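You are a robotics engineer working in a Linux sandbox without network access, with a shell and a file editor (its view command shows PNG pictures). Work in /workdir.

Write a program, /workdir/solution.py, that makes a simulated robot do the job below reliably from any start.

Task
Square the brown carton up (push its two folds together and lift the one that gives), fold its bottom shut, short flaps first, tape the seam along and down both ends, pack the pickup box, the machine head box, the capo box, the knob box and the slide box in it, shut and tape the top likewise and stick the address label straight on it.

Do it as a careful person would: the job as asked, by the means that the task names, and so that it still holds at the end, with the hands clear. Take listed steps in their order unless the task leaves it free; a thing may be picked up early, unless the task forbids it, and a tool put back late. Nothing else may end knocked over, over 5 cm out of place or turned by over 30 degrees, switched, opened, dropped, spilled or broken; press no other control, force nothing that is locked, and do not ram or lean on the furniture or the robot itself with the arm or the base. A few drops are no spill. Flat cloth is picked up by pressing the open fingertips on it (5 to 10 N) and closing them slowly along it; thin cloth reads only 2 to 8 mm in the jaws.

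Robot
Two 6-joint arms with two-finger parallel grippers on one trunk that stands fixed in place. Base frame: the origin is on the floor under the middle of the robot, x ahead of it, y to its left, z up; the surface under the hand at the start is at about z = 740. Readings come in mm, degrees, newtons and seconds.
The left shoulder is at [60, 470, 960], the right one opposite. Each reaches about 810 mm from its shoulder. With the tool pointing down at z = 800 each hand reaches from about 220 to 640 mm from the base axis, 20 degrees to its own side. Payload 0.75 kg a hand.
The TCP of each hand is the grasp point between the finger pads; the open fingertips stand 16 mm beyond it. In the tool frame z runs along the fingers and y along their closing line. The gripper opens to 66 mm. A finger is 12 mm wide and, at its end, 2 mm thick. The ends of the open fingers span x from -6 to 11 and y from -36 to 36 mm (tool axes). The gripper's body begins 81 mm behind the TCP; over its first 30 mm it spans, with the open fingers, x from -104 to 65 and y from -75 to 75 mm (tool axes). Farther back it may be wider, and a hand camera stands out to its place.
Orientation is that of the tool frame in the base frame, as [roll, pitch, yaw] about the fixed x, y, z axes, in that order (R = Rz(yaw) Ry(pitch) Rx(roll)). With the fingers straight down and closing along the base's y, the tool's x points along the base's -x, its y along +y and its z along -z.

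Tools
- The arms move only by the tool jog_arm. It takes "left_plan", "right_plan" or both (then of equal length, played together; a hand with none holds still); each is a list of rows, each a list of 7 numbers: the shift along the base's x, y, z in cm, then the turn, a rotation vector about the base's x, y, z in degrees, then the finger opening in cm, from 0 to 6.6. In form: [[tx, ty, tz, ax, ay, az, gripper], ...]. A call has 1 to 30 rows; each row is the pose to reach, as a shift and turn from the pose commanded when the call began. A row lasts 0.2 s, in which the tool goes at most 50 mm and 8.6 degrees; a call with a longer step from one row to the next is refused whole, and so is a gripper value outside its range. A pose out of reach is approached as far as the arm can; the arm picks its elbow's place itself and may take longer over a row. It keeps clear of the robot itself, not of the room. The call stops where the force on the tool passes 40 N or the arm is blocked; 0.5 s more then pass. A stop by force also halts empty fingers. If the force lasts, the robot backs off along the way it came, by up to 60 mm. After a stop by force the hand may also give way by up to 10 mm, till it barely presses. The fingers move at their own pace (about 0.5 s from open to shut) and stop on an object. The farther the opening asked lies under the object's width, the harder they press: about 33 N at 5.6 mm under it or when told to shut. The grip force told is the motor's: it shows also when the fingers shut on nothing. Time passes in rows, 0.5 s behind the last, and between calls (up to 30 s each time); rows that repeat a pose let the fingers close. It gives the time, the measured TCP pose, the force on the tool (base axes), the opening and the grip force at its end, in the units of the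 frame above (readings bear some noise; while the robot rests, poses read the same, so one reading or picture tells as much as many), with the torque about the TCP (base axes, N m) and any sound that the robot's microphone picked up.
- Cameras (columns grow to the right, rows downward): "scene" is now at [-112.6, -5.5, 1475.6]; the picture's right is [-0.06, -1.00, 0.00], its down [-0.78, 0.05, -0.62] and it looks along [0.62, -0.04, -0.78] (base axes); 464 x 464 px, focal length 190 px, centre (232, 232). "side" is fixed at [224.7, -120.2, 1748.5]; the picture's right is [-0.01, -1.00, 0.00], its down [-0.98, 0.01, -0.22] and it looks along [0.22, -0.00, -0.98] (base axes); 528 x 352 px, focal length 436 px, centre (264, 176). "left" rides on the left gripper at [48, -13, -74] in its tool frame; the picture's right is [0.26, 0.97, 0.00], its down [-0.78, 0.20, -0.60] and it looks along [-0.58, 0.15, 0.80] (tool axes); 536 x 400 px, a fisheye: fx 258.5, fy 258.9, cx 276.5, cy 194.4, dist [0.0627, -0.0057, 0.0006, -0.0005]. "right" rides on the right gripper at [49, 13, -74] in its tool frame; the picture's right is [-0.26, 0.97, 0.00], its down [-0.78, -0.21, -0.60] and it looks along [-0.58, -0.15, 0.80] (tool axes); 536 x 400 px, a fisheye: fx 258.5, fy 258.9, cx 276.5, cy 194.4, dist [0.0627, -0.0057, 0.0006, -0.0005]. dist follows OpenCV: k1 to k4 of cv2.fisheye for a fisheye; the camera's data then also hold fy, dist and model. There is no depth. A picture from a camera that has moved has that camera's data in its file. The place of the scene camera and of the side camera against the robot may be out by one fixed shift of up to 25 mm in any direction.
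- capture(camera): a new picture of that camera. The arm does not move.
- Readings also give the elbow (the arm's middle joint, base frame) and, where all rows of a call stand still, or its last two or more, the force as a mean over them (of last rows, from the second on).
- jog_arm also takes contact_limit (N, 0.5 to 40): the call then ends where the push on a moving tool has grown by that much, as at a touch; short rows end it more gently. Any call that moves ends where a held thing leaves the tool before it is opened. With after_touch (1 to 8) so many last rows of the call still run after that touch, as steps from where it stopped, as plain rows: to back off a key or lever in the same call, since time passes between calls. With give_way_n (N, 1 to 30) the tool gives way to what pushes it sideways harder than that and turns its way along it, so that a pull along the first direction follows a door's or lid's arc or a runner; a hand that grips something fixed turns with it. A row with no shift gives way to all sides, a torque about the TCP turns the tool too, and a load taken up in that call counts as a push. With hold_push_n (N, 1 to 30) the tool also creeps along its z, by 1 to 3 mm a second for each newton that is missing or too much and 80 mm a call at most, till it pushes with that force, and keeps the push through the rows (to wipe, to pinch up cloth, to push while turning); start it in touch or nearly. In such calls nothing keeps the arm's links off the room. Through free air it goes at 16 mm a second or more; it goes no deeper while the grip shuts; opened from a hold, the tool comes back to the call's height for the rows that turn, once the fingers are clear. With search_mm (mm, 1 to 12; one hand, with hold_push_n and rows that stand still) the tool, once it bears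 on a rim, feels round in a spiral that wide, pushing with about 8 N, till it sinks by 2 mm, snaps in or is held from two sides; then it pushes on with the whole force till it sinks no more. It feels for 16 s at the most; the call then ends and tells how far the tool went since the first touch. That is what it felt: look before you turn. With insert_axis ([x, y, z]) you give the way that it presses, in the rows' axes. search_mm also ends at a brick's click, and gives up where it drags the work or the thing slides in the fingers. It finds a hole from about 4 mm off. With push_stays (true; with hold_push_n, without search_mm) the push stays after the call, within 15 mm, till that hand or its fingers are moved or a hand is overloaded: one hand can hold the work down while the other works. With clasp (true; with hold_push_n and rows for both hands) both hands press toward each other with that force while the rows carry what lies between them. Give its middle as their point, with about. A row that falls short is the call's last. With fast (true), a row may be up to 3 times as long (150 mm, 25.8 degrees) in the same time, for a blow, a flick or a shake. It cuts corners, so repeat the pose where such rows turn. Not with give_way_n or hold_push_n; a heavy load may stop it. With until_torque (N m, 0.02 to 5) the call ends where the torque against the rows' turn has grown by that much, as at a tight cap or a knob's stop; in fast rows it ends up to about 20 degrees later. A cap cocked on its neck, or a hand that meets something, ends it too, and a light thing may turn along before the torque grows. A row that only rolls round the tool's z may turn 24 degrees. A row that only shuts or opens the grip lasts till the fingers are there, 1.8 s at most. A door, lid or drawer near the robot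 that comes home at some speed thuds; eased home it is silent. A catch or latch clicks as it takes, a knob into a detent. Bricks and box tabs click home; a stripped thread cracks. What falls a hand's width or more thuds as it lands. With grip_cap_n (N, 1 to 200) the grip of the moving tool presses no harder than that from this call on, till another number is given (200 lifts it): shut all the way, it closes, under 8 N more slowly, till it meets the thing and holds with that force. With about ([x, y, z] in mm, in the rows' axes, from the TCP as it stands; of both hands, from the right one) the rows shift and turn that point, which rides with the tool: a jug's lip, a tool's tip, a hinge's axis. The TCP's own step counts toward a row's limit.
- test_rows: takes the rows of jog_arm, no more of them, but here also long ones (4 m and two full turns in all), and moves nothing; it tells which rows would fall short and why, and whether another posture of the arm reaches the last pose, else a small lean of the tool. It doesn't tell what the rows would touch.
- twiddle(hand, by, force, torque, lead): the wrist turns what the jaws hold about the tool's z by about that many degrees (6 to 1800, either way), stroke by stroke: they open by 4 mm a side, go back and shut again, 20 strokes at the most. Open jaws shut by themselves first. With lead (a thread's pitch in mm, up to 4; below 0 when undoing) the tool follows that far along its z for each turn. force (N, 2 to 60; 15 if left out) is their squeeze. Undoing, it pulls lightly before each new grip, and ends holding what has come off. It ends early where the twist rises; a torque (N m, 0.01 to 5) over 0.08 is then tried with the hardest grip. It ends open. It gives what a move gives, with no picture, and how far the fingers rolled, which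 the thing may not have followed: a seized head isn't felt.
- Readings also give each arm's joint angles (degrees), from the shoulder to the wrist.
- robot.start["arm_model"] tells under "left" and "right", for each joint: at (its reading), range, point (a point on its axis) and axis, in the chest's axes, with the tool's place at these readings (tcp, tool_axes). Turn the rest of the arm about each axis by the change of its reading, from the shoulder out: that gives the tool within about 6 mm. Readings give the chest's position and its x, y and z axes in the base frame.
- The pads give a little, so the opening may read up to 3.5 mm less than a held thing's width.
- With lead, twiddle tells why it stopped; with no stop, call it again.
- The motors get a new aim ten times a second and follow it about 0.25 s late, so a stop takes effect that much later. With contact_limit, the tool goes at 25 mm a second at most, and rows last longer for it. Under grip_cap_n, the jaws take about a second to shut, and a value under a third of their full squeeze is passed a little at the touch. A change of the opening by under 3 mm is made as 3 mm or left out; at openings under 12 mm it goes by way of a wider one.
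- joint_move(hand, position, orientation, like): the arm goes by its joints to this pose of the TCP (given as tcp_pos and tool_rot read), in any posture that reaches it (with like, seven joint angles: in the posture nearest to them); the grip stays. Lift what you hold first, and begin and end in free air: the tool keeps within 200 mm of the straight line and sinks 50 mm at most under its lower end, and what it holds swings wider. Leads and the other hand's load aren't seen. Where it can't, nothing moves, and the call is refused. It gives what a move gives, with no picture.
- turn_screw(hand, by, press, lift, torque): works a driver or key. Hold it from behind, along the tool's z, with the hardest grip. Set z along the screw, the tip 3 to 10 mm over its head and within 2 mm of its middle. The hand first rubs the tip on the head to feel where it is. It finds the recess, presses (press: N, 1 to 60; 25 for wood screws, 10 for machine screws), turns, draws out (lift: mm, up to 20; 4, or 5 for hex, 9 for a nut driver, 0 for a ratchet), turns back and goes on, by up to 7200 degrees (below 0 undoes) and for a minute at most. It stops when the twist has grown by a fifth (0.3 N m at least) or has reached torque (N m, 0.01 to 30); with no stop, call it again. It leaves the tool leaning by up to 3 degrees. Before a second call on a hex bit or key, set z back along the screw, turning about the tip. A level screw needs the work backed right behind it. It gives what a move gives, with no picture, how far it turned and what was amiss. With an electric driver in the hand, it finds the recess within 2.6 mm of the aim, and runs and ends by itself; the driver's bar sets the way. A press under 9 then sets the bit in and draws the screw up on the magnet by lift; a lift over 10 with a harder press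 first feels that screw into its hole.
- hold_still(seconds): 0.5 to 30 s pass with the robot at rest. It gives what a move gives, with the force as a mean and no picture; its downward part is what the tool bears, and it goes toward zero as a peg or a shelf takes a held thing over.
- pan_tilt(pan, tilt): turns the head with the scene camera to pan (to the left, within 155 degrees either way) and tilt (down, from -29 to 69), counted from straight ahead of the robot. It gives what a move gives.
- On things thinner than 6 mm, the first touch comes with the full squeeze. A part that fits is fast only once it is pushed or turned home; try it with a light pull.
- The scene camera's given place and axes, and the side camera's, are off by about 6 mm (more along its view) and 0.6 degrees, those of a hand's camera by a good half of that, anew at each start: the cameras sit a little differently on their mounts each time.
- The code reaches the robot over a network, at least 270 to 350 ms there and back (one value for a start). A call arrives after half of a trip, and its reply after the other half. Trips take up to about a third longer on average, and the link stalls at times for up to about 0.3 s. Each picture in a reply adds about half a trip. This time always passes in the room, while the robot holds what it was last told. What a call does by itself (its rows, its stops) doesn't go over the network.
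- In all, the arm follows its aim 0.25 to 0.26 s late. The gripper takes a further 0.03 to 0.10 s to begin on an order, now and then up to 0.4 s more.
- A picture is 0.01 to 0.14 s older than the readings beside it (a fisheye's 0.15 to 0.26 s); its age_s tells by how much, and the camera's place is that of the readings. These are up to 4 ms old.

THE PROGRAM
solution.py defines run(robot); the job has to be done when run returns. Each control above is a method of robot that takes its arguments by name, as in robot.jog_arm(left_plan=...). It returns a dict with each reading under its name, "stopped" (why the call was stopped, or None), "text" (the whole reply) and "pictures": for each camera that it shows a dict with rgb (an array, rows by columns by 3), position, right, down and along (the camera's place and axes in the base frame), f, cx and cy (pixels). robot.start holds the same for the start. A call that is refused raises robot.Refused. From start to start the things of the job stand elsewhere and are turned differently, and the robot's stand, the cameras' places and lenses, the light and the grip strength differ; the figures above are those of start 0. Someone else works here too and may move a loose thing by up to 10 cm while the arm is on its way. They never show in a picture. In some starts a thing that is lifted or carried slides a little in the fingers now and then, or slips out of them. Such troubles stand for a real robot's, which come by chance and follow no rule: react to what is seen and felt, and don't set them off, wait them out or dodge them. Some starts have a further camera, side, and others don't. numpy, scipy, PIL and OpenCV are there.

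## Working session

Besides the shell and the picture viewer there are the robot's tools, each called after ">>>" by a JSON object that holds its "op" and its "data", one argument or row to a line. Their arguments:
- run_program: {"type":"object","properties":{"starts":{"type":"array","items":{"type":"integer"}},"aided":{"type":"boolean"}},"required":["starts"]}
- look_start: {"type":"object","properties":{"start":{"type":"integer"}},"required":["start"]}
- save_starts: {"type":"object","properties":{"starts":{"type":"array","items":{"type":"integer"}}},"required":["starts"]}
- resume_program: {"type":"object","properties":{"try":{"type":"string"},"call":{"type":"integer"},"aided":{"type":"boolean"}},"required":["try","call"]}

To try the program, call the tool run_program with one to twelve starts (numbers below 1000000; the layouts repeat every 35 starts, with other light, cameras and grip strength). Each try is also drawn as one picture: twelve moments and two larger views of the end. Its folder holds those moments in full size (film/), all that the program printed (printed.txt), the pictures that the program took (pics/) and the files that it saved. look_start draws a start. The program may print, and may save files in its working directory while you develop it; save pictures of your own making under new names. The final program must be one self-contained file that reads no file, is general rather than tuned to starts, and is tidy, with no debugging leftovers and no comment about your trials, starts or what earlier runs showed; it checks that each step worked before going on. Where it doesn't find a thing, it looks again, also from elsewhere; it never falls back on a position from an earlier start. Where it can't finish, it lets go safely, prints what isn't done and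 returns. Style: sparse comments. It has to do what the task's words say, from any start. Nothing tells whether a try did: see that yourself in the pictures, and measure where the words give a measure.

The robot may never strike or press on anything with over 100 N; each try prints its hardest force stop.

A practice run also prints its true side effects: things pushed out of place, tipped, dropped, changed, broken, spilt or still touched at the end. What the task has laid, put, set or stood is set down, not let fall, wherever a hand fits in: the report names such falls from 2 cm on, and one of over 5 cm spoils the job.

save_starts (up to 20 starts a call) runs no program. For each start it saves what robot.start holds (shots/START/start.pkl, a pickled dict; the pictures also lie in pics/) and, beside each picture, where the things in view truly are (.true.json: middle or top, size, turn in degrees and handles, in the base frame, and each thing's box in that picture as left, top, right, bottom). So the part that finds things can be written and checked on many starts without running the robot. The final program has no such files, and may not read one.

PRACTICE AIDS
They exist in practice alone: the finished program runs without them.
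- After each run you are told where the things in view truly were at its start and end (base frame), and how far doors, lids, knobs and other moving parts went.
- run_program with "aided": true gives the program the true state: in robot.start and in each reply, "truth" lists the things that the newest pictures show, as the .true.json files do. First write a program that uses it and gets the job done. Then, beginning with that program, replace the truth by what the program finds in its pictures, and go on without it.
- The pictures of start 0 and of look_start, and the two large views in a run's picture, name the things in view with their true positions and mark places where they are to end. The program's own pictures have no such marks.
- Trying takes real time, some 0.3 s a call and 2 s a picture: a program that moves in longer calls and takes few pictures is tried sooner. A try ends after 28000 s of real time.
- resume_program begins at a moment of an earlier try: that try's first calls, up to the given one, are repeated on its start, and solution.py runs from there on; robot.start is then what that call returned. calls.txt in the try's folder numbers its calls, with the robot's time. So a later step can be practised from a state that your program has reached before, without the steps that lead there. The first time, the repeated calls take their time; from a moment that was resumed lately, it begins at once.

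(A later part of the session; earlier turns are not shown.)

```bash
cd /workdir/dev; cat core.py
```

```text
import re
from contextlib import suppress
from copy import copy
from itertools import islice, product

import cv2
import numpy as np
from scipy import ndimage
from scipy.spatial import cKDTree
from scipy.spatial.transform import Rotation


class Trouble(Exception):
    """A step failed in a way that the program can't mend."""


class Mishap(Trouble):
    """A move ended early; the step may be tried again."""


# ---------------------------------------------------------------- geometry

def V(*a):
    return np.array(a, float)


EX, EY, EZ = np.eye(3)
TABLE = 740.0


def unit(v):
    v = np.asarray(v, float)
    return v / np.linalg.norm(v)


def sind(a):
    return np.sin(np.radians(a))


def cosd(a):
    return np.cos(np.radians(a))


def wrap(a, period=360.0):
    return (a + period / 2) % period - period / 2


def heading(v):
    return np.degrees(np.arctan2(v[1], v[0]))


def Rx(a):
    c, s = cosd(a), sind(a)
    return np.array([[1, 0, 0], [0, c, -s], [0, s, c]])


def Ry(a):
    c, s = cosd(a), sind(a)
    return np.array([[c, 0, s], [0, 1, 0], [-s, 0, c]])


def Rz(a):
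    c, s = cosd(a), sind(a)
    return np.array([[c, -s, 0], [s, c, 0], [0, 0, 1]])


def turn(v):
    return cv2.Rodrigues(np.radians(np.asarray(v, float)))[0]


def turn_of(R):
    return Rotation.from_matrix(R).as_rotvec(degrees=True)


def axes(z, x=None, y=None):
    z = unit(z)
    x = unit(np.cross(y, z)) if x is None else unit(x - z * np.dot(x, z))
    return np.stack([x, np.cross(z, x), z], 1)


class Pose:
    def __init__(self, p=(0, 0, 0), R=np.eye(3)):
        self.p, self.R = np.array(p, float), np.array(R, float)

    def __matmul__(self, other):
        if isinstance(other, Pose):
            return Pose(self.p + self.R @ other.p, self.R @ other.R)
        return np.asarray(other, float) @ self.R.T + self.p

    def __add__(self, shift):
        return Pose(self.p + shift, self.R)

    def __sub__(self, shift):
        return Pose(self.p - shift, self.R)

    @property
    def yaw(self):
        return heading(self.R[:, 0])

    def inv(self):
        return Pose(-self.R.T @ self.p, self.R.T)

    def toward(self, other, t):
        return Pose(self.p + (other.p - self.p) * t, turn(turn_of(other.R @ self.R.T) * t) @ self.R)

    def gap(self, other):
        return np.linalg.norm(other.p - self.p), np.linalg.norm(turn_of(other.R @ self.R.T))

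    def turned(self, by, about):
        R = turn(by)
        return Pose(about + R @ (self.p - about), R @ self.R)


def place(x, y, z, yaw):
    return Pose((x, y, z), Rz(yaw))


def pointing(head, lean, roll=0.0):
    """Tool axes: fingers leaning from straight down toward a heading, rolled about themselves."""
    return Rz(head) @ Ry(180 - lean) @ Rz(roll)


def tip(point, R):
    """The tool pose that has the middle of the fingertips at a point."""
    return Pose(point - R[:, 2] * 16, R)


def finger(point, R, side, opening=66.0):
    """The tool pose that has one fingertip, the one toward a side, at a point."""
    return tip(point - R[:, 1] * np.sign(R[:, 1] @ side) * (opening / 2 + 1), R)


def resting(point, R, opening):
    """The tool pose that has the fingertips' lowest edge level with a point and their foremost edge over it."""
    corners = np.array([[x, y * (opening / 2 + 2), 16] for x in (-6, 6) for y in (-1, 1)]) @ R.T
    ahead, low = unit(R[:, 2] * V(1, 1, 0)), corners[:, 2].min()
    return Pose(point - EZ * low - ahead * (corners[corners[:, 2] < low + 12] @ ahead).max(), R)


# ---------------------------------------------------------------- arms

UPPER, FORE, HAND, CRANK = 305.85, 300.0, 199.8, 11.23
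Q_LOW, Q_HIGH = V(-173, -102, 26, -172, -102, -171), V(173, 71, 175, 172, 123, 171)
SAG = V(0, 0.567, 0.245, 2.19, 1.02, 3.0)
STICTION = V(0.19, 0.45, 0.32, 0.15, 0.26, 0.3)
HAND_BALLS = np.array([[0, 0, -160, 42], [0, 0, -120, 42], [0, 50, -96, 34], [0, -50, -96, 34], [-83, 0, -125, 34],
                       [-45, 0, -110, 26], [52, 0, -76, 22], [0, 0, -55, 34], [0, 0, -22, 18], [2, 0, 6, 10]], float)


def clearance(a, b):
    return (np.linalg.norm(a[:, None, :3] - b[None, :, :3], axis=2) - a[:, None, 3] - b[None, :, 3]).min()


def dense(poses, step=25.0, swing=6.0):
    out = poses[:1]
    for a, b in zip(poses, poses[1:]):
        count = max(1, int(np.ceil(max(np.divide(a.gap(b), (step, swing))))))
        out += [a.toward(b, (i + 1) / count) for i in range(count)]
    return out


def dots(points):
    """Points as balls without size."""
    return np.column_stack([points, np.zeros(len(points))])


def gauge(blocks):
    """For blocks given as (pose, size): a function that tells how far each of some balls is from the nearest."""
    p, R, half = (np.array(a) for a in zip(*((pose.p, pose.R, np.divide(size, 2)) for pose, size in blocks)))

    def gaps(balls):
        d = np.abs((balls[None, :, :3] - p[:, None]) @ R) - half[:, None]
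        return (np.linalg.norm(np.maximum(d, 0), axis=2) + np.minimum(d.max(2), 0)).min(0) - balls[:, 3]
    return gaps


class Room(dict):
    """What the arms must keep off: named blocks, and points that fill all else that stands on the table."""

    def __init__(self):
        super().__init__(table=(Pose((500, 0, TABLE - 100)), (1400, 3000, 200)),
                         stand=(Pose((-130, 0, 730)), (600, 1400, 200)), mast=(Pose((-130, 0, 1200)), (120, 120, 800)))
        self.clutter = cKDTree(np.zeros((1, 3)))

    def gauge(self, ignore=()):
        gaps = gauge([block for name, block in self.items() if not name.startswith(ignore)])
        return lambda balls: np.minimum(gaps(balls), self.clutter.query(balls[:, :3], distance_upper_bound=100)[0] - balls[:, 3])


class Arm:
    def __init__(self, name, start):
        self.name = name
        self.side = 1.0 if name == "left" else -1.0
        self.shoulder = V(60, 470 * self.side, 960)
        self.offset, self.shift = np.zeros(6), np.zeros(3)
        self.way, self.trim = np.zeros(6), np.zeros(6)
        self.astray = False
        self.bear()
        self.read(start)
        self.grip = 0.0 if start[name + '_grip_force'] > 5 else min(self.width, 66.0)
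        self.q = self.q_now
        self.sent = self.fk(self.q + self.lead(self.q, self.way))

    def read(self, reply):
        self.q_now = np.array(reply[self.name + "_joint angles"], float)[[0, 1, 3, 4, 5, 6]]
        self.raw = Pose(reply[self.name + "_tcp_pos"],
                        Rotation.from_euler("xyz", reply[self.name + "_tool_rot"], degrees=True).as_matrix())
        self.force = np.array(reply[self.name + "_contact_force"], float)
        self.moment = np.array(reply[self.name + "_moment"], float)
        self.width = reply[self.name + "_gripper_width"]

    def bear(self, load=0.0, cargo=np.zeros((0, 4))):
        """What the hand carries: its mass in kg, and its shape as balls in the tool's frame."""
        self.load, self.cargo = load, cargo

    @property
    def now(self):
        return self.true(self.q_now) @ self.fk(self.q_now).inv() @ self.raw

    @property
    def aim(self):
        return self.true(self.q)

    def true(self, q):
        return self.fk(q + self.offset) + self.shift

    def chain(self, q):
        s = -self.side
        A = Rz(s * q[0])
        elbow = self.shoulder + A @ Ry(q[1] + CRANK) @ EZ * UPPER
        B = A @ Ry(q[1] + q[2] - 90)
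        wrist = elbow + B[:, 0] * FORE
        C = B @ Rx(s * q[3])
        D = C @ Ry(q[4]) @ Rx(s * q[5])
        spin = np.array([s * EZ, A[:, 1], A[:, 1], s * B[:, 0], C[:, 1], s * D[:, 0]])
        return Pose(wrist + D[:, 0] * HAND, D @ Ry(90)), elbow, wrist, spin

    def fk(self, q):
        return self.chain(q)[0]

    def balls(self, q):
        """The arm as balls: rows of x, y, z, radius."""
        tool, elbow, wrist, _ = self.chain(q + self.offset)
        t, hand = np.arange(1, 7)[:, None] / 6, np.vstack([HAND_BALLS, self.cargo])
        points = np.vstack([self.shoulder + (elbow - self.shoulder) * t, elbow + (wrist - elbow) * t,
                            tool @ hand[:, :3]])
        return np.column_stack([points + self.shift, np.r_[[48] * 6, [40] * 6, hand[:, 3]]])

    def elbow_room(self, balls):
        """How far the hand keeps off the arm's own foot and upper arm."""
        out = np.linalg.norm(balls[10:, :2] - self.shoulder[:2], axis=1) + np.maximum(balls[10:, 2] - 1020, 0) / 2
        return min((out - balls[10:, 3]).min() - 108, clearance(balls[12:], balls[:4]) + 20)

    def postures(self, pose):
        raw = pose - self.shift
        s = -self.side
        d = raw.p - raw.R[:, 2] * HAND - self.shoulder
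        r, D = np.hypot(d[0], d[1]), np.linalg.norm(d)
        if D > UPPER + FORE - 1 or r < 60:
            return []
        a = np.degrees(np.arctan2(r, d[2]) - np.arccos((UPPER ** 2 + D * D - FORE ** 2) / (2 * UPPER * D)))
        f = np.degrees(np.arctan2(UPPER * cosd(a) - d[2], r - UPPER * sind(a)))
        M = (Rz(heading(d)) @ Ry(f)).T @ raw.R @ Ry(-90)
        found = []
        for k in (1, -1):
            q = V(s * heading(d), a - CRANK, f + 90 - a + CRANK,
                  s * np.degrees(np.arctan2(k * M[1, 0], -k * M[2, 0])),
                  k * np.degrees(np.arccos(np.clip(M[0, 0], -1, 1))),
                  s * np.degrees(np.arctan2(k * M[0, 1], k * M[0, 2]))) - self.offset
            if np.all(q >= Q_LOW) and np.all(q <= Q_HIGH):
                found.append(q)
        return found

    def ik(self, pose, near):
        return min(self.postures(pose), key=lambda q: np.abs(q - near).max(), default=None)

    def lead(self, q, way):
        """What to add to the joint angles so that the soft, sticky joints come to rest at q."""
        tool, elbow, wrist, spin = self.chain(q)
        pivots = np.array([self.shoulder, self.shoulder, elbow, wrist, wrist, wrist])
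        lever = lambda p: np.cross(spin, p - pivots)[:, 2] / 1000
        moment = (1 + self.load) * lever(tool.p) + 3.65 * lever(wrist) - 0.038 * np.cross(spin, tool.R[:, 0])[:, 2]
        moment[1] += 1.56 * lever(elbow)[1]
        sag = -moment * SAG
        return self.trim - sag + way * (STICTION + 0.56 * np.abs(sag))

    def follow(self, poses, start=None):
        """Joint angles along poses, or None where the arm can't follow them in one posture."""
        q, path = self.q if start is None else start, []
        for pose in poses:
            nxt = self.ik(pose, q)
            if nxt is None or np.abs(nxt - q).max() > 45:
                return None
            path.append(nxt)
            q = nxt
        return path


class Rig:
    def __init__(self, robot):
        self.robot = robot
        self.left, self.right = Arm("left", robot.start), Arm("right", robot.start)
        self.arms = (self.left, self.right)
        self.reply = robot.start
        self.room, self.sounds = Room(), []
        self.dice = np.random.default_rng(0)

    def other(self, arm):
        return self.right if arm is self.left else self.left

    def take(self, reply):
        self.reply = reply
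        self.sounds += [line for line in reply["text"].split("\n") if "heard" in line]
        for arm in self.arms:
            arm.read(reply)
        return reply

    def resync(self, arm):
        """After a stop, what the motors are told is known only roughly."""
        arm.q, arm.astray = arm.q_now, True
        arm.sent = arm.fk(arm.q + arm.lead(arm.q, arm.way))

    def by_joints(self, arm, q):
        """A short move in joint space, which also makes the command known again after a stop."""
        arm.trim, way = np.zeros(6), np.clip(arm.way + (q - arm.q) / 0.15, -1, 1)
        pose = arm.fk(q + arm.lead(q, way))
        try:
            self.take(self.robot.joint_move(
                hand=arm.name, position=pose.p.tolist(), like=np.insert(q, 2, 0).tolist(),
                orientation=Rotation.from_matrix(pose.R).as_euler("xyz", degrees=True).tolist()))
        except self.robot.Refused as e:
            log('JOINT MOVE refused', e)
            return False
        arm.q, arm.way, arm.sent, arm.astray = q, way, pose, False
        return True

    def play(self, tracks, **options):
        """Run joint tracks {arm: [(q, grip)]} of one length. Tells why they stopped, if they did."""
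        last, steps = {arm: (arm.q, arm.way, arm.sent, arm.grip) for arm in tracks}, []
        for goals in zip(*tracks.values()):
            step = {}
            for arm, (q, grip) in zip(tracks, goals):
                way = np.clip(last[arm][1] + (q - last[arm][0]) / 0.15, -1, 1)
                step[arm] = (q, way, arm.fk(q + arm.lead(q, way)), grip)
            parts = int(max(max(np.divide(last[arm][2].gap(step[arm][2]), (48, 8.3))) for arm in tracks)) + 1
            steps += [{arm: (q, way, last[arm][2].toward(pose, (i + 1) / parts), grip)
                       for arm, (q, way, pose, grip) in step.items()} for i in range(parts)]
            last = step
        for first in range(0, len(steps), 30):
            batch = steps[first:first + 30]
            plans = {arm.name + "_plan": [[*((pose.p - arm.sent.p) / 10).tolist(),
                                           *turn_of(pose.R @ arm.sent.R.T).tolist(), float(grip) / 10]
                                          for _, _, pose, grip in (step[arm] for step in batch)] for arm in tracks}
            reply = self.take(self.robot.jog_arm(**plans, **options))
            stop = reply["stopped"]
            for arm in tracks:
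                arm.q, arm.way, arm.sent, arm.grip = batch[-1][arm]
                if arm.name + " hand out of reach" in reply["text"]:
                    stop = stop or "out of reach"
            if stop:
                for arm in self.arms if "measured one" in stop and "force" in stop else tracks:
                    self.resync(arm)
                log('STOP', stop, [l for l in reply['text'].split('\n') if 'reach' in l])
                row = re.search(r"row (\d+).*left the tool", stop)
                if row and not any(arm.load for arm in tracks):
                    rest = steps[first + int(row.group(1)):] or steps[-1:]
                    return self.play({arm: [(step[arm][0], step[arm][3]) for step in rest] for arm in tracks}, **options)
                return stop
        return None

    def move(self, ways, step=25.0, swing=6.0, **options):
        """Straight moves through way points: {arm: [pose or (pose, grip)]}, the lists of one length."""
        ways = {arm: way if isinstance(way, list) else [way] for arm, way in ways.items()}
        at = {arm: (arm.aim, arm.grip) for arm in ways}
        poses, grips = {arm: [] for arm in ways}, {arm: [] for arm in ways}
        for k in range(len(next(iter(ways.values())))):
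            goal = {arm: way[k] if isinstance(way[k], tuple) else (way[k], at[arm][1]) for arm, way in ways.items()}
            count = max(1, *(int(np.ceil(max(np.divide(at[arm][0].gap(goal[arm][0]), (step, swing))) - 1e-6))
                             for arm in ways))
            for arm in ways:
                poses[arm] += [at[arm][0].toward(goal[arm][0], (i + 1) / count) for i in range(count)]
                grips[arm] += [goal[arm][1]] * count
            at = goal
        tracks = {}
        for arm in ways:
            path = arm.follow(poses[arm])
            if path is None:
                raise Mishap(f"the {arm.name} arm can't reach {np.round(poses[arm][-1].p)}")
            tracks[arm] = list(zip(path, grips[arm]))
        stop = self.play(tracks, **options)
        if stop:
            raise Mishap(stop)

    def rate(self, arm, poses, ignore=(), beside=None):
        """The best way for an arm along poses: (cost, joint path). The cost is infinite where there is none."""
        poses, gap, best = dense(poses), self.room.gauge(ignore), (np.inf, None)
        for first in arm.postures(poses[0]):
            path = arm.follow(poses, first)
            if path is None:
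                continue
            Q = np.array(path)
            shapes = [arm.balls(q) for q in path[::2] + path[-1:]]
            balls = np.vstack(shapes)
            free = min(gap(balls).min(), np.inf if beside is None else clearance(balls, beside) + 10,
                       *map(arm.elbow_room, shapes))
            slack = min((Q - Q_LOW).min(), (Q_HIGH - Q).min())
            jerk = np.abs(np.diff(Q, axis=0)).max(initial=0)
            if free > -4 and slack > 4 and jerk < 25:
                cost = (max(0, 20 - free) + max(0, 15 - slack) + max(0, jerk - 10) + max(0, 20 - np.abs(Q[:, 4]).min()) / 2
                        + np.abs(first - arm.q).max() / 60)
                best = min(best, (cost, path), key=lambda b: b[0])
        return best

    def route(self, arm, goal, ignore=()):
        """Joint way points to a posture, clear of the room and the other arm."""
        gap, beside = self.room.gauge(ignore), self.other(arm).balls(self.other(arm).q)

        def free(q):
            balls = arm.balls(q)
            return min(gap(balls).min(), clearance(balls, beside), arm.elbow_room(balls))

        def legs(a, b):
            # The rolls can't be steered while the wrist is nearly straight.
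            if a[4] * b[4] > 0 and (abs(a[3] - b[3]) < 6 or min(abs(a[4]), abs(b[4])) > 18):
                return [[b]]
            bent = lambda q, like: np.r_[q[:4], np.copysign(max(q[4] * np.sign(like[4]), 22), like[4]), q[5]]
            return [[bent(a, like), bent(b, like), b] for like in (a, b)]

        ends = [(q, free(q)) for q in (arm.q, goal)]

        def passable(a, b):
            for t in np.linspace(0, 1, int(np.abs((b - a) * V(1, 1, 1, 0.5, 0.5, 0.3)).max() / 2.5) + 2)[1:]:
                q = a + (b - a) * t
                need = min(20, *(room - 3 + np.abs(q - end).max() / 2 for end, room in ends))
                if np.any(q < np.minimum(Q_LOW, arm.q)) or np.any(q > np.maximum(Q_HIGH, arm.q)) or free(q) < need:
                    return False
            return True

        def through(stops):
            way = [arm.q]
            for stop in stops:
                leg = next((leg for leg in legs(way[-1], stop) if all(map(passable, way[-1:] + leg, leg))), None)
                if leg is None:
                    return None
                way += leg
            return way[1:]

        raised = lambda q, by: q - V(0, by, 0, 0, 0, 0)
        tries = [[goal]] + [[raised(arm.q, a), raised(goal, b), goal]
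                            for a, b in ((12, 12), (0, 25), (25, 0), (25, 25), (40, 40))]
        for k in range(300):
            if k >= len(tries):
                jolt = lambda: self.dice.normal(0, 1, 6) * V(20, 15, 20, 25, 30, 30)
                tries.append([raised(arm.q, 25) + jolt(), raised(goal, 25) + jolt(), goal])
            way = through(tries[k])
            if way:
                return way
        raise Trouble(f"the {arm.name} arm finds no free way")

    def travel(self, arm, goal, grip=None, ignore=(), **options):
        grip = arm.grip if grip is None else grip
        for _ in range(3):
            track, at, stop, arm.trim = [], arm.q, None, np.zeros(6)
            for q in self.route(arm, goal, ignore):
                if q[4] * at[4] < 0:
                    stop, track = track and self.play({arm: track}, **options), []
                    if stop:
                        break
                    if self.by_joints(arm, q):
                        at = q
                probe = [arm.fk(at + (q - at) * t) for t in np.linspace(0, 1, 13)]
                steps = np.array([a.gap(b) for a, b in zip(probe, probe[1:])]).max(0) * 12
                count = int(np.ceil(max(steps[0] / 32, steps[1] / 6.5, np.abs(q - at).max() / 9) - 1e-3))
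                track += [(at + (q - at) * (i + 1) / count, grip) for i in range(count)]
                at = q
            if not stop and (track or grip != arm.grip):
                stop = self.play({arm: track or [(goal, grip)]}, **options)
            if np.abs(arm.q_now - goal).max() < 12 and not stop:
                if arm.astray:
                    self.by_joints(arm, goal)
                return
            log('TRAVEL MISS', arm.name, stop, arm.q_now, goal)
            if np.abs(arm.q_now - arm.q).max() > 12:
                self.resync(arm)
        raise Mishap(f"the {arm.name} arm doesn't get where it is sent")

    def choose(self, arm, plans, ignore=(), beside=None):
        """The best of some plans, each a list of legs of poses: (cost, plan, joint path)."""
        best = (np.inf, None, None)
        for k, plan in enumerate(plans):
            cost, path = self.rate(arm, sum(plan, []), ignore, beside)
            if cost + 0.1 * k < best[0]:
                best = (cost + 0.1 * k, plan, path)
            if best[0] < 2.5 + 0.1 * k:
                break
        return best

    def begin(self, arm, plans, grip=None, ignore=(), beside=None, **options):
        """Go to the start of the best of some plans, and give that plan."""
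        other = self.other(arm)
        cost, plan, path = self.choose(arm, plans, ignore, other.balls(other.q) if beside is None else beside)
        log('begin', arm.name, round(cost, 1), plan and [i for i, p in enumerate(plans) if p is plan], len(plans), path and path[0])
        if plan is None:
            log('WHY', explain(self, arm, plans, ignore, other.balls(other.q) if beside is None else beside))
            raise Mishap(f"the {arm.name} arm can't work at {np.round(plans[0][-1][-1].p)}")
        self.travel(arm, path[0], grip, **options)
        return plan

    def settle(self, *arms, within=1.5, tries=3):
        """Take out what is left between the aim and the reading. For free air only."""
        for _ in range(tries):
            off = [arm for arm in arms if arm.now.gap(arm.aim)[0] > within or arm.now.gap(arm.aim)[1] > 1.0]
            if not off:
                return
            for arm in off:
                miss = arm.q - arm.q_now
                miss[np.abs(miss) < 0.07] = 0
                arm.trim = np.clip(arm.trim + 0.8 * miss, -4, 4)
                arm.way = np.where(miss == 0, arm.way, np.sign(miss))
            self.play({arm: [(arm.q, arm.grip)] for arm in off})

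    def fingers(self, arm, grip, **options):
        arm.grip = grip
        self.take(self.robot.jog_arm(**{arm.name + "_plan": [[0, 0, 0, 0, 0, 0, grip / 10]]}, **options))
        return arm.width
```

```bash
cd /workdir/dev; cat things.py sight.py plans.py
```

```text
# ---------------------------------------------------------------- the things

LONG, WIDE, HIGH, FLAP, CARD = 122.0, 82.0, 101.0, 81.0, 3.3
INNER = V(120, 80)
BOXES = {"pickup box": V(88, 52, 38), "machine head box": V(96, 52, 32), "capo box": V(78, 42, 26),
         "knob box": V(56, 40, 28), "slide box": V(72, 32, 32)}
LABEL, FEEDER = V(114, 76, 0), V(118, 120, 75)
ROLL, ROLLER = V(34.5, 8, 0), V(141, -50, 0)
# Where both hands can work on the standing carton, and the heights of its rim when it is bottom up and upright.
WORK, BOTTOM_UP, UPRIGHT = place(378, -182, TABLE, -52), HIGH + FLAP, HIGH + CARD / 2
INWARD = (EX, -EX, EY, -EY)


def cuboid(size):
    ring = np.array([(1, 1, 1), (1, -1, 1), (-1, -1, 1), (-1, 1, 1)])
    return np.array([np.roll(ring, k, 1) * side for k in range(3) for side in (1, -1)]) * np.divide(size, 2)


def drum(centre, radius, height):
    stave = cuboid((2 * radius, 0.4 * radius, height))[:4]
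    return np.vstack([place(*centre, yaw) @ stave for yaw in np.arange(8) * 22.5])


def edge_points(faces, count=6):
    """Points round each face, and the directions of the edges that they lie on."""
    along = (np.roll(faces, -1, 1) - faces)[:, :, None] / count + np.zeros((count, 1))
    return (faces[:, :, None] + along * (np.arange(count)[:, None] + 0.5)).reshape(-1, 3), along.reshape(-1, 3)


class Carton:
    """Lying, its frame is on the table under the lowest wall and its open end is toward -y.
    Standing, its frame is in the middle of the upper rim. The flaps are those of the open end."""

    def __init__(self, frame, standing=False, skew=90.0, flaps=(0, 0, 0, 0), floored=False):
        self.frame, self.standing, self.skew, self.floored = frame, standing, skew, floored
        self.flaps = np.array(flaps, float)

    @property
    def rim(self):
        if self.standing:
            return self.frame
        return self.frame @ Pose((INNER[1] * cosd(self.skew), -HIGH / 2, CARD + INNER[1] * sind(self.skew)), Rx(90))

    def faces(self):
        """Walls and flaps as rectangles, in the base frame."""
        across = INNER[1] * V(cosd(self.skew), sind(self.skew), 0)
        corner = lambda i, j: EX * INNER[0] * i + across * j
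        hinges = [(corner(-1, 1), corner(-1, -1)), (corner(1, -1), corner(1, 1)),
                  (corner(-1, -1), corner(1, -1)), (corner(1, 1), corner(-1, 1))]
        faces = []
        for k, (a, b) in enumerate(hinges):
            inward, drop = np.cross(EZ, unit(b - a)), EZ * (4 if k < 2 else 0)
            a, b = a - inward * CARD / 2, b - inward * CARD / 2
            faces.append([a - drop, b - drop, b + drop - EZ * HIGH, a + drop - EZ * HIGH])
            for base, up, angle in ((-drop, EZ, self.flaps[k]), (drop - EZ * HIGH, -EZ, 90 * self.floored)):
                out = FLAP * (up * cosd(angle) + inward * sind(angle))
                c, d = a + base + unit(b - a) * 3, b + base - unit(b - a) * 3
                faces.append([c, d, d + out, c + out])
        return self.rim @ np.array(faces)

    def skin(self):
        faces = self.faces()
        normal = np.cross(faces[:, 1] - faces[:, 0], faces[:, 2] - faces[:, 1])[:, None]
        normal *= CARD / 2 / np.linalg.norm(normal, axis=2, keepdims=True)
        return np.vstack([faces + normal, faces - normal])

    def sweep(self, way):
        """Points all over the carton as it goes along with a way's poses."""
        points = way[0].inv() @ edge_points(self.faces())[0]
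        return np.vstack([pose @ points for pose in dense(way, 40, 15)])

    def block(self):
        points = self.frame.inv() @ self.faces().reshape(-1, 3)
        low, high = points.min(0), points.max(0)
        return self.frame @ Pose((low + high) / 2), high - low + 4


def on_flap(k, angle, radius, along=0.0, off=5.0):
    """A point over the outer face of a flap, in the rim's frame."""
    inward = INWARD[k]
    hinge = -inward * LONG - EZ * 4 + EY * along if k < 2 else -inward * WIDE + EX * along
    return hinge + radius * (EZ * cosd(angle) + inward * sind(angle)) + off * (EZ * sind(angle) - inward * cosd(angle))


def gun_at(x, z, tilt):
    """The tape gun with its roller at a place over the seam, in the rim's frame."""
    R = np.stack([-EZ, EX, -EY], 1) @ Rz(-tilt)
    return Pose(V(x, 0, z) - R @ ROLLER, R)


# ---------------------------------------------------------------- pictures

BARE, BROWN, ORANGE, RED, YELLOW, BLUE, GREEN, PALE, DARK, HIDDEN = range(10)
# Chroma against the table's green: red minus green, yellow minus blue.
HUES = np.array([(BARE, 0, 0), (BROWN, .15, .13), (BROWN, .17, .2), (ORANGE, .23, .3), (ORANGE, .28, .4), (RED, .25, .12),
                 (RED, .42, .23), (YELLOW, .1, .24), (YELLOW, .16, .4), (BLUE, -.03, -.2), (GREEN, -.11, .01),
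                 (PALE, .07, .02), (PALE, .055, -.06), (PALE, .04, -.1)], np.float32)
FINGER = np.array([(-9, -2, 19), (-9, 6, 19), (-30, 40, -45), (-40, -12, -80), (26, 44, -75), (26, -6, -75), (14, 4, 19)], float)


def votes(own, behind=(BARE,)):
    """For each kind of pixel: 1 where it shows a thing, -1 where it shows what can only lie behind it."""
    table = np.zeros(10, np.float32)
    table[list(own)], table[list(behind)] = 1, -1
    return table


def table_tint(rgb):
    pixels = rgb[::2, ::2].reshape(-1, 3) + 4.0
    r, g, b = pixels.T
    return np.median(pixels[(r < 0.95 * g) & (b < 0.88 * g) & (r > 0.7 * g) & (g > 60)], axis=0)


def sample(image, pixels, how=cv2.INTER_NEAREST):
    spots = pixels.reshape(len(pixels), -1, 2).astype(np.float32)
    return cv2.remap(image, spots, None, how).reshape(pixels.shape[:-1] + image.shape[2:])


class View:
    """A picture, its pixels sorted by colour, with its camera."""

    def __init__(self, name, picture, tint):
        self.name = name
        u, _, vt = np.linalg.svd(np.stack([picture["right"], picture["down"], picture["along"]], 1))
        self.given = self.pose = Pose(picture["position"], u @ vt)
        self.f, self.c = V(picture["f"], picture.get("fy", picture["f"])), V(picture["cx"], picture["cy"]) - 0.5
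        self.k = np.array(picture["dist"], float) if picture.get("model") == "fisheye" else None
        self.colour = ((picture["rgb"] + 4.0) / tint).astype(np.float32)
        r, g, b = cv2.split(cv2.GaussianBlur(self.colour, (0, 0), 0.7))
        light = r + g + b
        hue = np.dstack([(r - g) / light, (r + g - 2 * b) / light / 1.732])
        nearest = np.argmin([((hue - known) ** 2).sum(2) for known in HUES[:, 1:]], axis=0)
        self.kind = HUES[nearest, 0].astype(np.uint8)
        self.kind[(self.kind == PALE) & (light < 3) | (light < 1.0)] = DARK
        self.dim = (self.kind == DARK) | (self.kind == BARE) & (light < 1.6)

    def bulge(self, t):
        t2 = t * t
        return 1 + t2 * (self.k[0] + t2 * (self.k[1] + t2 * (self.k[2] + t2 * self.k[3])))

    def project(self, points):
        X = (np.asarray(points, float) - self.pose.p) @ self.pose.R
        if self.k is None:
            return X[..., :2] / np.maximum(X[..., 2:], 30) * self.f + self.c
        r = np.maximum(np.hypot(X[..., 0], X[..., 1]), 1e-9)
        t = np.arctan2(r, X[..., 2])
        return X[..., :2] * (t * self.bulge(np.minimum(t, 1.6)) / r)[..., None] * self.f + self.c

    def ground(self):
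        """Where each pixel's ray meets the table's plane."""
        slopes = (np.dstack(np.indices(self.kind.shape)[::-1]) - self.c) / self.f
        if self.k is not None:
            t, r = np.linspace(0, 1.5, 200), np.linalg.norm(slopes, axis=2, keepdims=True) + 1e-9
            slopes *= np.interp(r, t * self.bulge(t), np.tan(t)) / r
        rays = slopes @ self.pose.R.T[:2] + self.pose.R[:, 2]
        return self.pose.p + rays * (self.pose.p[2] - TABLE) / np.maximum(-rays[..., 2:], 0.05)

    def zoom(self, points):
        """Pixels to the millimetre."""
        return self.f[0] / np.linalg.norm(points - self.pose.p, axis=-1)

    def hide(self, balls, outlines=()):
        """Mark the dark pixels that may show the robot itself."""
        mask = np.zeros_like(self.kind)
        for ball, pixel in zip(balls, self.project(balls[:, :3])):
            if (ball[:3] - self.pose.p) @ self.pose.R[:, 2] > ball[3]:
                cv2.circle(mask, tuple(pixel.astype(int).tolist()), int((ball[3] + 18) * self.zoom(ball[:3]) * 1.15), 1, -1)
        for outline in outlines:
            cv2.fillPoly(mask, [cv2.convexHull(self.project(edge_points(outline[None])[0]).astype(np.int32))], 1)
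        self.kind[(mask > 0) & self.dim] = HIDDEN

    def shadow(self, faces, scale=1):
        """The pixels that some faces cover."""
        mask = np.zeros(np.multiply(self.kind.shape, scale), np.uint8)
        points, along = edge_points(faces)
        corners = (self.project(points - along / 2) + 0.5) * scale - 0.5
        for polygon in np.round(corners * 16).astype(np.int32).reshape(len(faces), -1, 2):
            cv2.fillPoly(mask, [polygon], 1, shift=4)
        return mask

    def cover(self, faces, vote):
        """By how many pixels a shape covers more of its colour than of the background."""
        return cv2.calcHist([self.kind], [0], self.shadow(faces), [10], [0, 10]).ravel() @ vote

    def edges(self, faces, vote, reach):
        """Pair the points on a shape's outline with the edges seen near them.
        Gives their numbers, normals, edge pixels and weights, and the weight of those that the picture belies."""
        points, along = edge_points(faces)
        pixels = self.project(points)
        within = np.all((pixels > 4) & (pixels < V(*self.kind.shape[::-1]) - 5), axis=1)
        if not within.any():
            return None
        step = (self.project(points + along * 0.01) - pixels) * 100
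        length = np.linalg.norm(step, axis=1) + 1e-9
        normal = step[:, ::-1] * V(1, -1) / length[:, None]
        beside = sample(self.shadow(faces, 3), (pixels[:, None] + normal[:, None] * V(-0.8, -3.5, 0.8, 3.5)[:, None]) * 3 + 1)
        beside = beside.reshape(-1, 2, 2).any(2)
        index = np.flatnonzero(within & (beside[:, 0] != beside[:, 1]))
        if not len(index):
            return None
        pixels, normal = pixels[index], normal[index] * np.where(beside[index, :1], 1, -1)
        weight = np.minimum(length[index] / 10, 1.5)
        scale = np.clip(1.7 * self.zoom(points[index]), 1, 3)[:, None]
        reach = int(round(reach * np.median(scale)))
        line = lambda t: pixels[:, None] + normal[:, None] * t[..., None]
        seen = sample(vote[self.kind], line(np.arange(-reach - 4, reach + 5)))
        runs = np.lib.stride_tricks.sliding_window_view(seen, 4, axis=1).mean(2)
        inner, outer = runs[:, :-5], runs[:, 5:]
        merit = np.where((inner > 0.45) & (outer < -0.7), inner - outer - np.abs(np.arange(-reach, reach + 1)) * 0.03, -9)
        found, at = merit.max(1) > -9, merit.argmax(1) - reach
        belied = ~found & ((inner[:, reach] < -0.7) | (outer[:, reach] > 0.7))
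        colours = sample(self.colour, line(at[:, None] + np.arange(-2.5, 3)), cv2.INTER_LINEAR)
        colours -= colours[:, -1:]
        share = np.clip((colours * colours[:, :1]).sum(2) / ((colours[:, :1] ** 2).sum(2) + 1e-6), 0, 1)
        edge = line((at + np.clip(share.sum(1) - 3, -1.2, 1.2))[:, None])[:, 0]
        return index[found], (normal / scale)[found], edge[found], weight[found], weight[belied].sum()


def fit(model, spread, views, reaches=(16, 9, 5, 3, 3), start=None):
    """Match shapes to their outlines in some views. model(x) gives the shapes as (faces, votes) and may move the views;
    spread is how far each x is likely to be from zero. Gives x and the weights of the outline that is met and missed."""
    x = np.zeros(len(spread)) if start is None else start / spread
    for reach in reaches:
        shapes, pairs, missed = model(x * spread), [], 0.0
        firsts = np.cumsum([0] + [faces.size * 2 for faces, _ in shapes])
        for view in views:
            found = [(first, view.edges(*shape, reach)) for first, shape in zip(firsts, shapes)]
            found = [(first + edges[0], *edges[1:]) for first, edges in found if edges]
            if found:
                missed += sum(edges[4] for edges in found)
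                pairs.append((view, *(np.concatenate(column) for column in list(zip(*found))[:4])))
        if not pairs:
            return x * spread, 0.0, 0.0

        def gaps(x):
            points = np.vstack([edge_points(faces)[0] for faces, _ in model(x * spread)])
            return np.concatenate([((view.project(points[index]) - edge) * normal).sum(1) for view, index, normal, edge, _ in pairs])

        gap, weight = gaps(x), np.concatenate([pair[4] for pair in pairs])
        slope = np.column_stack([(gaps(x + nudge) - gap) * 1e3 for nudge in np.eye(len(x)) * 1e-3])
        step = np.zeros(len(x))
        for soft in (reach / 1.5, reach / 3, reach / 4):
            heavy = slope.T * weight / (1 + ((gap + slope @ step) / soft) ** 2)
            step = -np.linalg.solve(heavy @ slope + np.eye(len(x)), heavy @ gap + x)
        x = x + step
    near = np.abs(gap + slope @ step) < 1.8
    model(x * spread)
    return x * spread, weight[near].sum(), missed + weight[~near].sum()


# ---------------------------------------------------------------- plans: ways to do a move, each a list of legs

def inside(frame, plans):
    return [[[frame @ pose for pose in leg] for leg in plan] for plan in plans]


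def stop_plans(flat):
    """Shut fingers stand on the table against the carton's left fold."""
    def plan(head, roll):
        at = lambda s, z, lean: resting(V(s - LONG, 0, z), pointing(head, lean, roll), 0)
        return [[at(-16, 70, 32), at(-16, 14, 32)], [at(-16, -5, 32), at(10, -5, 32)], [at(6, -5, 41)], [at(-25, 15, 38)]]
    return inside(flat, [plan(head, roll) for head in (0, -12, 12, -24, 24) for roll in (90, -90)])


def prise_plans(flat, squeeze):
    """Open fingers push the right fold in and lift it."""
    def plan(lean):
        at = lambda x, z: resting(V(x, 0, z), pointing(180, lean), 66)
        end = LONG + 2 * WIDE
        arc = lambda skew, more: at(LONG + 2 * WIDE * cosd(skew) - more, 2 * WIDE * sind(skew) - 6)
        return [[at(end + 16, 70), at(end + 16, 14)], [at(end + 16, -4), at(end - 18, -3)],
                [at(end - squeeze + 8, 12), at(end - squeeze, 26), arc(18, squeeze), arc(30, squeeze - 12), arc(42, 20)],
                [arc(skew, 14) for skew in (56, 70, 85)], [arc(60, 0), arc(40, -10), arc(30, -40)]]
    return inside(flat, [plan(lean) for lean in (49, 45, 53)])


def cradle_plans(tube, skew):
    """Open fingers take the upper right edge, bring it upright and bear down on it."""
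    def plan(head, roll):
        def at(angle, deep, down=0.0):
            R = pointing(180 + head, min(55, 90 - angle / 2), roll)
            return tip(V(LONG + 163 * cosd(angle), 0, CARD + 163 * sind(angle) - down) + R[:, 2] * deep, R)
        arc = [at(angle, 24, max(0, angle - 50) * 0.2) for angle in np.linspace(min(skew + 8, 88), 90, 5)]
        firm = arc[-1] + V(6, 0, -9)
        return [[at(skew, -30) + EZ * 50, at(skew, -25)], [at(skew, 15), *arc, firm],
                [firm + V(6, 0, 12), firm + V(18, 0, 24), firm + V(60, 0, 55)]]
    return inside(tube, [plan(head, roll) for head in (0, 8, -8) for roll in (90, -90)])


def crease_plans(tube):
    """Shut fingers fold the left short flap in, which then keeps the tube square."""
    def plan(head, lean, roll):
        R = pointing(head, lean, roll)
        at = lambda a: tip(V(-LONG + 55 * sind(a) - 7 * cosd(a), 4 - HIGH / 2 - 55 * cosd(a) - 7 * sind(a), 80), R)
        return [[at(-25) + V(-35, 0, 70), at(-25) - EX * 15], [at(a) for a in (-15, 10, 35, 60, 80, 100, 118)],
                [at(80), at(40), at(5), at(-25) + V(-35, 0, 70)]]
    return inside(tube, [plan(head, lean, roll) for head in (55, 42, 65, 30) for lean in (68, 60)
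                         for roll in (0, 90, -90, 180)])


def upend_way(carton, goal):
    """The carton's middle on the way from lying to standing."""
    start, end = (rim @ Pose((0, 0, -HIGH / 2)) for rim in (carton.rim, goal))
    level = lambda pose: Pose(V(*pose.p[:2], TABLE + (128 if carton.floored else 175)), pose.R)
    return [start, start + EZ * 25, *(level(start.toward(end, t)) for t in (0.25, 0.5, 0.75)), end + EZ * 24, end + EZ * 10, end]


def upend_plans(carton, goal):
    """Pinch the upper long flap of the lying carton and stand the carton on its other end."""
    start, *carry, end = upend_way(carton, goal)

    def plan(slant, side, pitch):
        hold = Pose((WIDE * cosd(carton.skew), WIDE * sind(carton.skew), HIGH / 2 + 50),
                    axes(V(-sind(slant), 0, -cosd(slant)), y=EY * side))
        grip = start @ hold.turned(-EX * pitch, hold.p)
        return [[grip @ Pose((0, 0, -62 / cosd(slant / 1.3)))], [grip], [pose @ hold for pose in carry], [end @ hold],
                [end @ hold + EZ * 75]]
    return [plan(slant, side, pitch) for pitch in (0, 10) for slant in (0, 18, -18, 32, -32, 44) for side in (1, -1)]


def short_flap_plans(rim):
    """The upper of two open fingers folds the left short flap."""
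    def plan(lean, roll):
        at = lambda a: finger(on_flap(0, a, 66 * cosd(lean) - 1, 20, 3), pointing(0, lean, roll), EZ)
        return [[at(-20) + EZ * 70, at(-20)], [at(a) for a in (0, 20, 40, 60, 75, 90)], [at(60), at(20) + V(-30, 0, 25)]]
    return inside(rim, [plan(lean, roll) for lean in (42, 38, 34) for roll in (90, -90)])


def wedge_plans(rim):
    """Open fingers fold the right short flap, then hold both down from the gap between them."""
    def plan(head, y):
        R = pointing(head, 0)
        at = lambda a: tip(on_flap(1, a, 66, y, 3) - EX * 34, R)
        return [[at(-24) + EZ * 45, at(-24)], [at(a) for a in (0, 20, 40, 60, 75, 90)],
                [tip(V(x, y, z), R) for x, z in ((12, -11), (-14, -13), (-3, -27))], [tip(V(10, y + 10, 95), R)]]
    return inside(rim, [plan(head, 44) for head in (90, -90)])


def near_flap_plans(rim, angle):
    """One of two open fingers folds the near long flap and bears down on it."""
    def plan(head, lean):
        at = lambda a, r, roll: finger(on_flap(2, a, r, -80), Rx(roll) @ pointing(head, lean), EY)
        fold = [at(*key) for key in ((0, 64, 0), (20, 64, 5), (40, 64, 10), (60, 62, 15), (75, 60, 20), (90, 60, 24))]
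        return [[at(angle - 28, 64, 0) + V(-45, 0, 25), at(angle - 28, 64, 0)], fold + [fold[-1] - EZ * 19],
                [fold[-1] + V(0, -15, 75)]]
    return inside(rim, [plan(head, lean) for head in (0, -10, 10, -20) for lean in (45, 38, 52)])


def far_flap_plans(rim, angle):
    """Shut fingers draw the far long flap down."""
    def plan(head, lean):
        R = pointing(head, lean, head - 90)
        at = lambda a: tip(on_flap(3, a, 62, -60, 6), R)
        return [[tip(V(-30, 110 - angle, 100), R), at(angle - 30)], [at(a) for a in (0, 20, 40, 60, 75, 90)] + [at(90) - EZ * 10],
                [at(70), at(35) + EZ * 20, tip(V(20, 70, 110), R)]]
    return inside(rim, [plan(head, lean) for head, lean in ((130, 25), (125, 30), (120, 35), (145, 25), (160, 30))])


def span_plans(rim):
    """Open fingers press both long flaps down across the seam."""
    def plan(head, lean, roll):
        at = lambda z: tip(V(-30, 0, z), pointing(head, lean, roll))
        return [[at(100), at(72)], [at(30), at(-25)], [at(45)]]
    return inside(rim, [plan(head, lean, roll) for roll in (0, 180) for lean in (45, 38, 52) for head in (0, -10, 10)])


def steady_plans(rim):
    """Shut fingers bear on the carton's top beside the gun's way."""
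    def plan(x, head, lean, roll):
        at = lambda z: tip(V(x, 60, z), pointing(head, lean, roll))
        return [[at(45)], [at(-18)], [at(60)]]
    return inside(rim, [plan(x, head, lean, roll) for x in (-60, -30) for head in (-50, -35, -65)
                        for lean in (55, 45) for roll in (90, -90, 0)])


TAPE_WAY = [[(165, 45, 15), (165, -52, 15), (140, -52, 15)], [(96, -52, 15), (96, -34, 15)],
            [(96, -5, 15), (116, 4, 15), (124, 14, 15), (121, 22, 15), (111, 21, 15), (106, 3, 15), (32, 3, 12)],
            [(-40, 3, -12), (-100, 3, -38), (-122, 3, -50), (-138, 4, -52), (-138, -4, -52), (-118, -12, -52), (-112, -30, -52),
             (-110, -55, -52)], [(-150, -55, -52), (-180, 0, -30), (-190, 85, 0)]]


def tape_plans(rim, hold):
    return inside(rim, [[[gun_at(*key) @ hold for key in leg] for leg in TAPE_WAY]])


def clasp_way(start, end, quarter):
    """The point between the hands, as they move the carton and turn it by a quarter or not at all."""
    high = TABLE + 166
    heights = [start.p[2] + 18, high - 8, high, high, high, high - 25, end.p[2] + 15] if quarter else [start.p[2] + 8] * 7
    return [Pose(V(*(start.p + (end.p - start.p) * t)[:2], z), Rz(start.yaw + wrap(end.yaw - start.yaw) * t) @ Rx(-quarter * t))
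            for t, z in zip((0, 0, 0.1, 0.3, 0.5, 0.7, 0.9, 1, 1), (start.p[2], *heights, end.p[2]))]


def clasp_plans(arm, start, end, quarter):
    """One hand's part in moving the carton between two hands that press on its end walls."""
    first, *carry, last = clasp_way(start, end, quarter)

    def plan(slant, bias, roll):
        up = Rx(bias + quarter / 2) @ EZ
        R = axes(EX * arm.side * cosd(slant) - up * sind(slant), x=-up) @ Rz(roll)
        hand = lambda off: tip(-EX * arm.side * (LONG + 2 + off + 3 * sind(slant)), R)
        return [[first @ hand(30) + EZ * 40, first @ hand(18)], [first @ hand(-14)], [pose @ hand(-14) for pose in carry],
                [last @ hand(-14)], [last @ hand(25), last @ hand(50) + EZ * 30]]
    return [plan(slant, bias, roll) for bias in (0, 15, -15, 28, -28) for slant in ((46, 52) if quarter else (40, 32, 25))
            for roll in (90, -90)]


def spread_plans(arm, rim, angle):
    """Each hand bends one long flap outward from within."""
    k, heads, leans = (3, (0, -12, 12), (33, 38, 28)) if arm.side > 0 else (2, (90, 105, 120), (22, 30, 15))

    def plan(head, lean, roll):
        at = lambda a: tip(on_flap(k, a, 66, -20, -4), pointing(head, lean, roll))
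        return [[at(angle + 13) + EZ * 60, at(angle + 13)], [at(a) for a in (-2, -16, -30, -45)], [at(-25), at(-8) + EZ * 45]]
    return inside(rim, [plan(head, lean, roll) for roll in (0, 180, 90, -90) for lean in leans for head in heads
                        if roll != 180 or k == 2])


def drag_plans(arm, start, end, x):
    """Fingertips press on the flat carton and take it along."""
    way = [start.toward(end, t) for t in (0.25, 0.5, 0.75, 1)]
    spot = V(x, 0, 9)
    lag = 7 * unit(end @ spot - start @ spot + EZ * 1e-6)

    def plan(head, lean, roll):
        R = pointing(heading((start @ spot + end @ spot) / 2 - arm.shoulder) + head, lean, roll)
        at = lambda frame, z: tip(frame @ spot + EZ * z, R)
        return [[at(start, 75), at(start, 15)], [at(start, -9)], [at(frame, -9) + lag for frame in way],
                [at(end, -6), at(end, 75)]]
    return [plan(head, lean, roll) for lean in (8, 16, 24) for head in (0, 30, -30) for roll in (0, 180)]


def box_holds(size, packing=False):
    """Ways to take a box across its width, the plainest first, as the tool in the box's frame."""
    most = min(16, size[0] / 2 - 18)
    if packing:
        keys = [(lean, 180, -most) for lean in (0, 10, 18)]
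    else:
        keys = [(lean, roll, 8 * sind(lean)) for lean in (0, 14, 28, 40) for roll in (0, 180)]
        keys += [(40, 0, -most / 2), (45, 0, -most / 2), (45, 180, -most / 2), (50, 0, -most / 2)]
    return [place(0, 0, 0, end) @ tip(V(x, 0, size[2] / 2 - 17), pointing(0, lean, roll))
            for lean, roll, x in keys for end in (0, 180)]


def rake_plans(arm, box, size, hook):
    """Shut fingers draw a far box nearer: by the far edge of one end, which also turns it, or else by its top."""
    out = unit((box.p - arm.shoulder) * V(1, 1, 0))
    x, y, _ = box.R.T @ out

    def plan(end, head, lean):
        R = pointing(heading(out) + head, lean)
        point = box @ V(end * (size[0] / 2 - 11), np.sign(y) * (size[1] / 2 if hook else 4), size[2] / 2)
        at = lambda ahead, z: tip(point + out * ahead + EZ * z, R)
        first, depth = (24, -8) if hook else (4, -5)
        return [[at(first, 75), at(first, 20)], [at(first, depth)], [at(first - 68, depth)], [at(first - 62, 70)]]
    ends = [end for end in (-np.sign(x), np.sign(x)) if end * x < 0.3]
    return [plan(end, head, lean) for end in ends for lean in (42, 47, 51, 35) for head in (0, 12, -12)
            if abs(y) > 0.5 or not hook]


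def finger_balls(tool, opening):
    points = [(0, side * (opening / 2 + out), z) for side in (1, -1) for out, z in ((2, 10), (7, -8))]
    return np.column_stack([tool @ np.array(points), [5, 9] * 2])


def gun_plans(gun):
    def plan(lean):
        tool = gun @ Pose((-52, -18.4, 0), pointing(0, lean, 180))
        return [[tool + EZ * 100, tool + EZ * 50], [tool + EZ * 2], [tool + EZ * 80, tool + EZ * 150]]
    return [plan(lean) for lean in (48, 44, 53, 40)]


def label_holds():
    return [tip(V(17 - LABEL[0] / 2, 0, 0), pointing(0, 63, roll) @ Ry(skew))
            for skew in (0, 15, -15, 30, -30) for roll in (90, -90)]


def peel_plan(label, hold):
    at = lambda back, z: label @ (hold + V(-back, 0, z))
    return [[at(70, 50), at(40, 3)], [at(0, 3)], [at(10, 6), at(60, 20), at(105, 40), at(115, 130)]]


def lay_plan(spot, hold):
    """The drooping label meets the carton with its free end first."""
    at = lambda ahead, z: spot @ (hold + V(ahead, 0, z))
    return [[at(27, 110), at(27, 80)], [at(27, 64), at(18, 50), at(8, 32), at(2, 16), at(0, 6)], [at(-18, 11), at(-50, 16), at(-90, 70)]]


def dab_plans(spot, xs):
    """Shut fingertips press the label down, a strip at a time; a wipe would drag the carton along."""
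    def plan(head, lean, roll):
        at = lambda x, z: tip(V(x, 0, z), pointing(head, lean, roll))
        return [[at(xs[0] + 25, 70), at(xs[0], 25)], [at(x, z) for x in xs for z in (12, -8, 12)][:-1], [at(xs[-1], 70)]]
    return inside(spot, [plan(head, lean, roll) for head in (150, 180, 120) for lean in (30, 20, 40) for roll in (0, 90, -90)])
```

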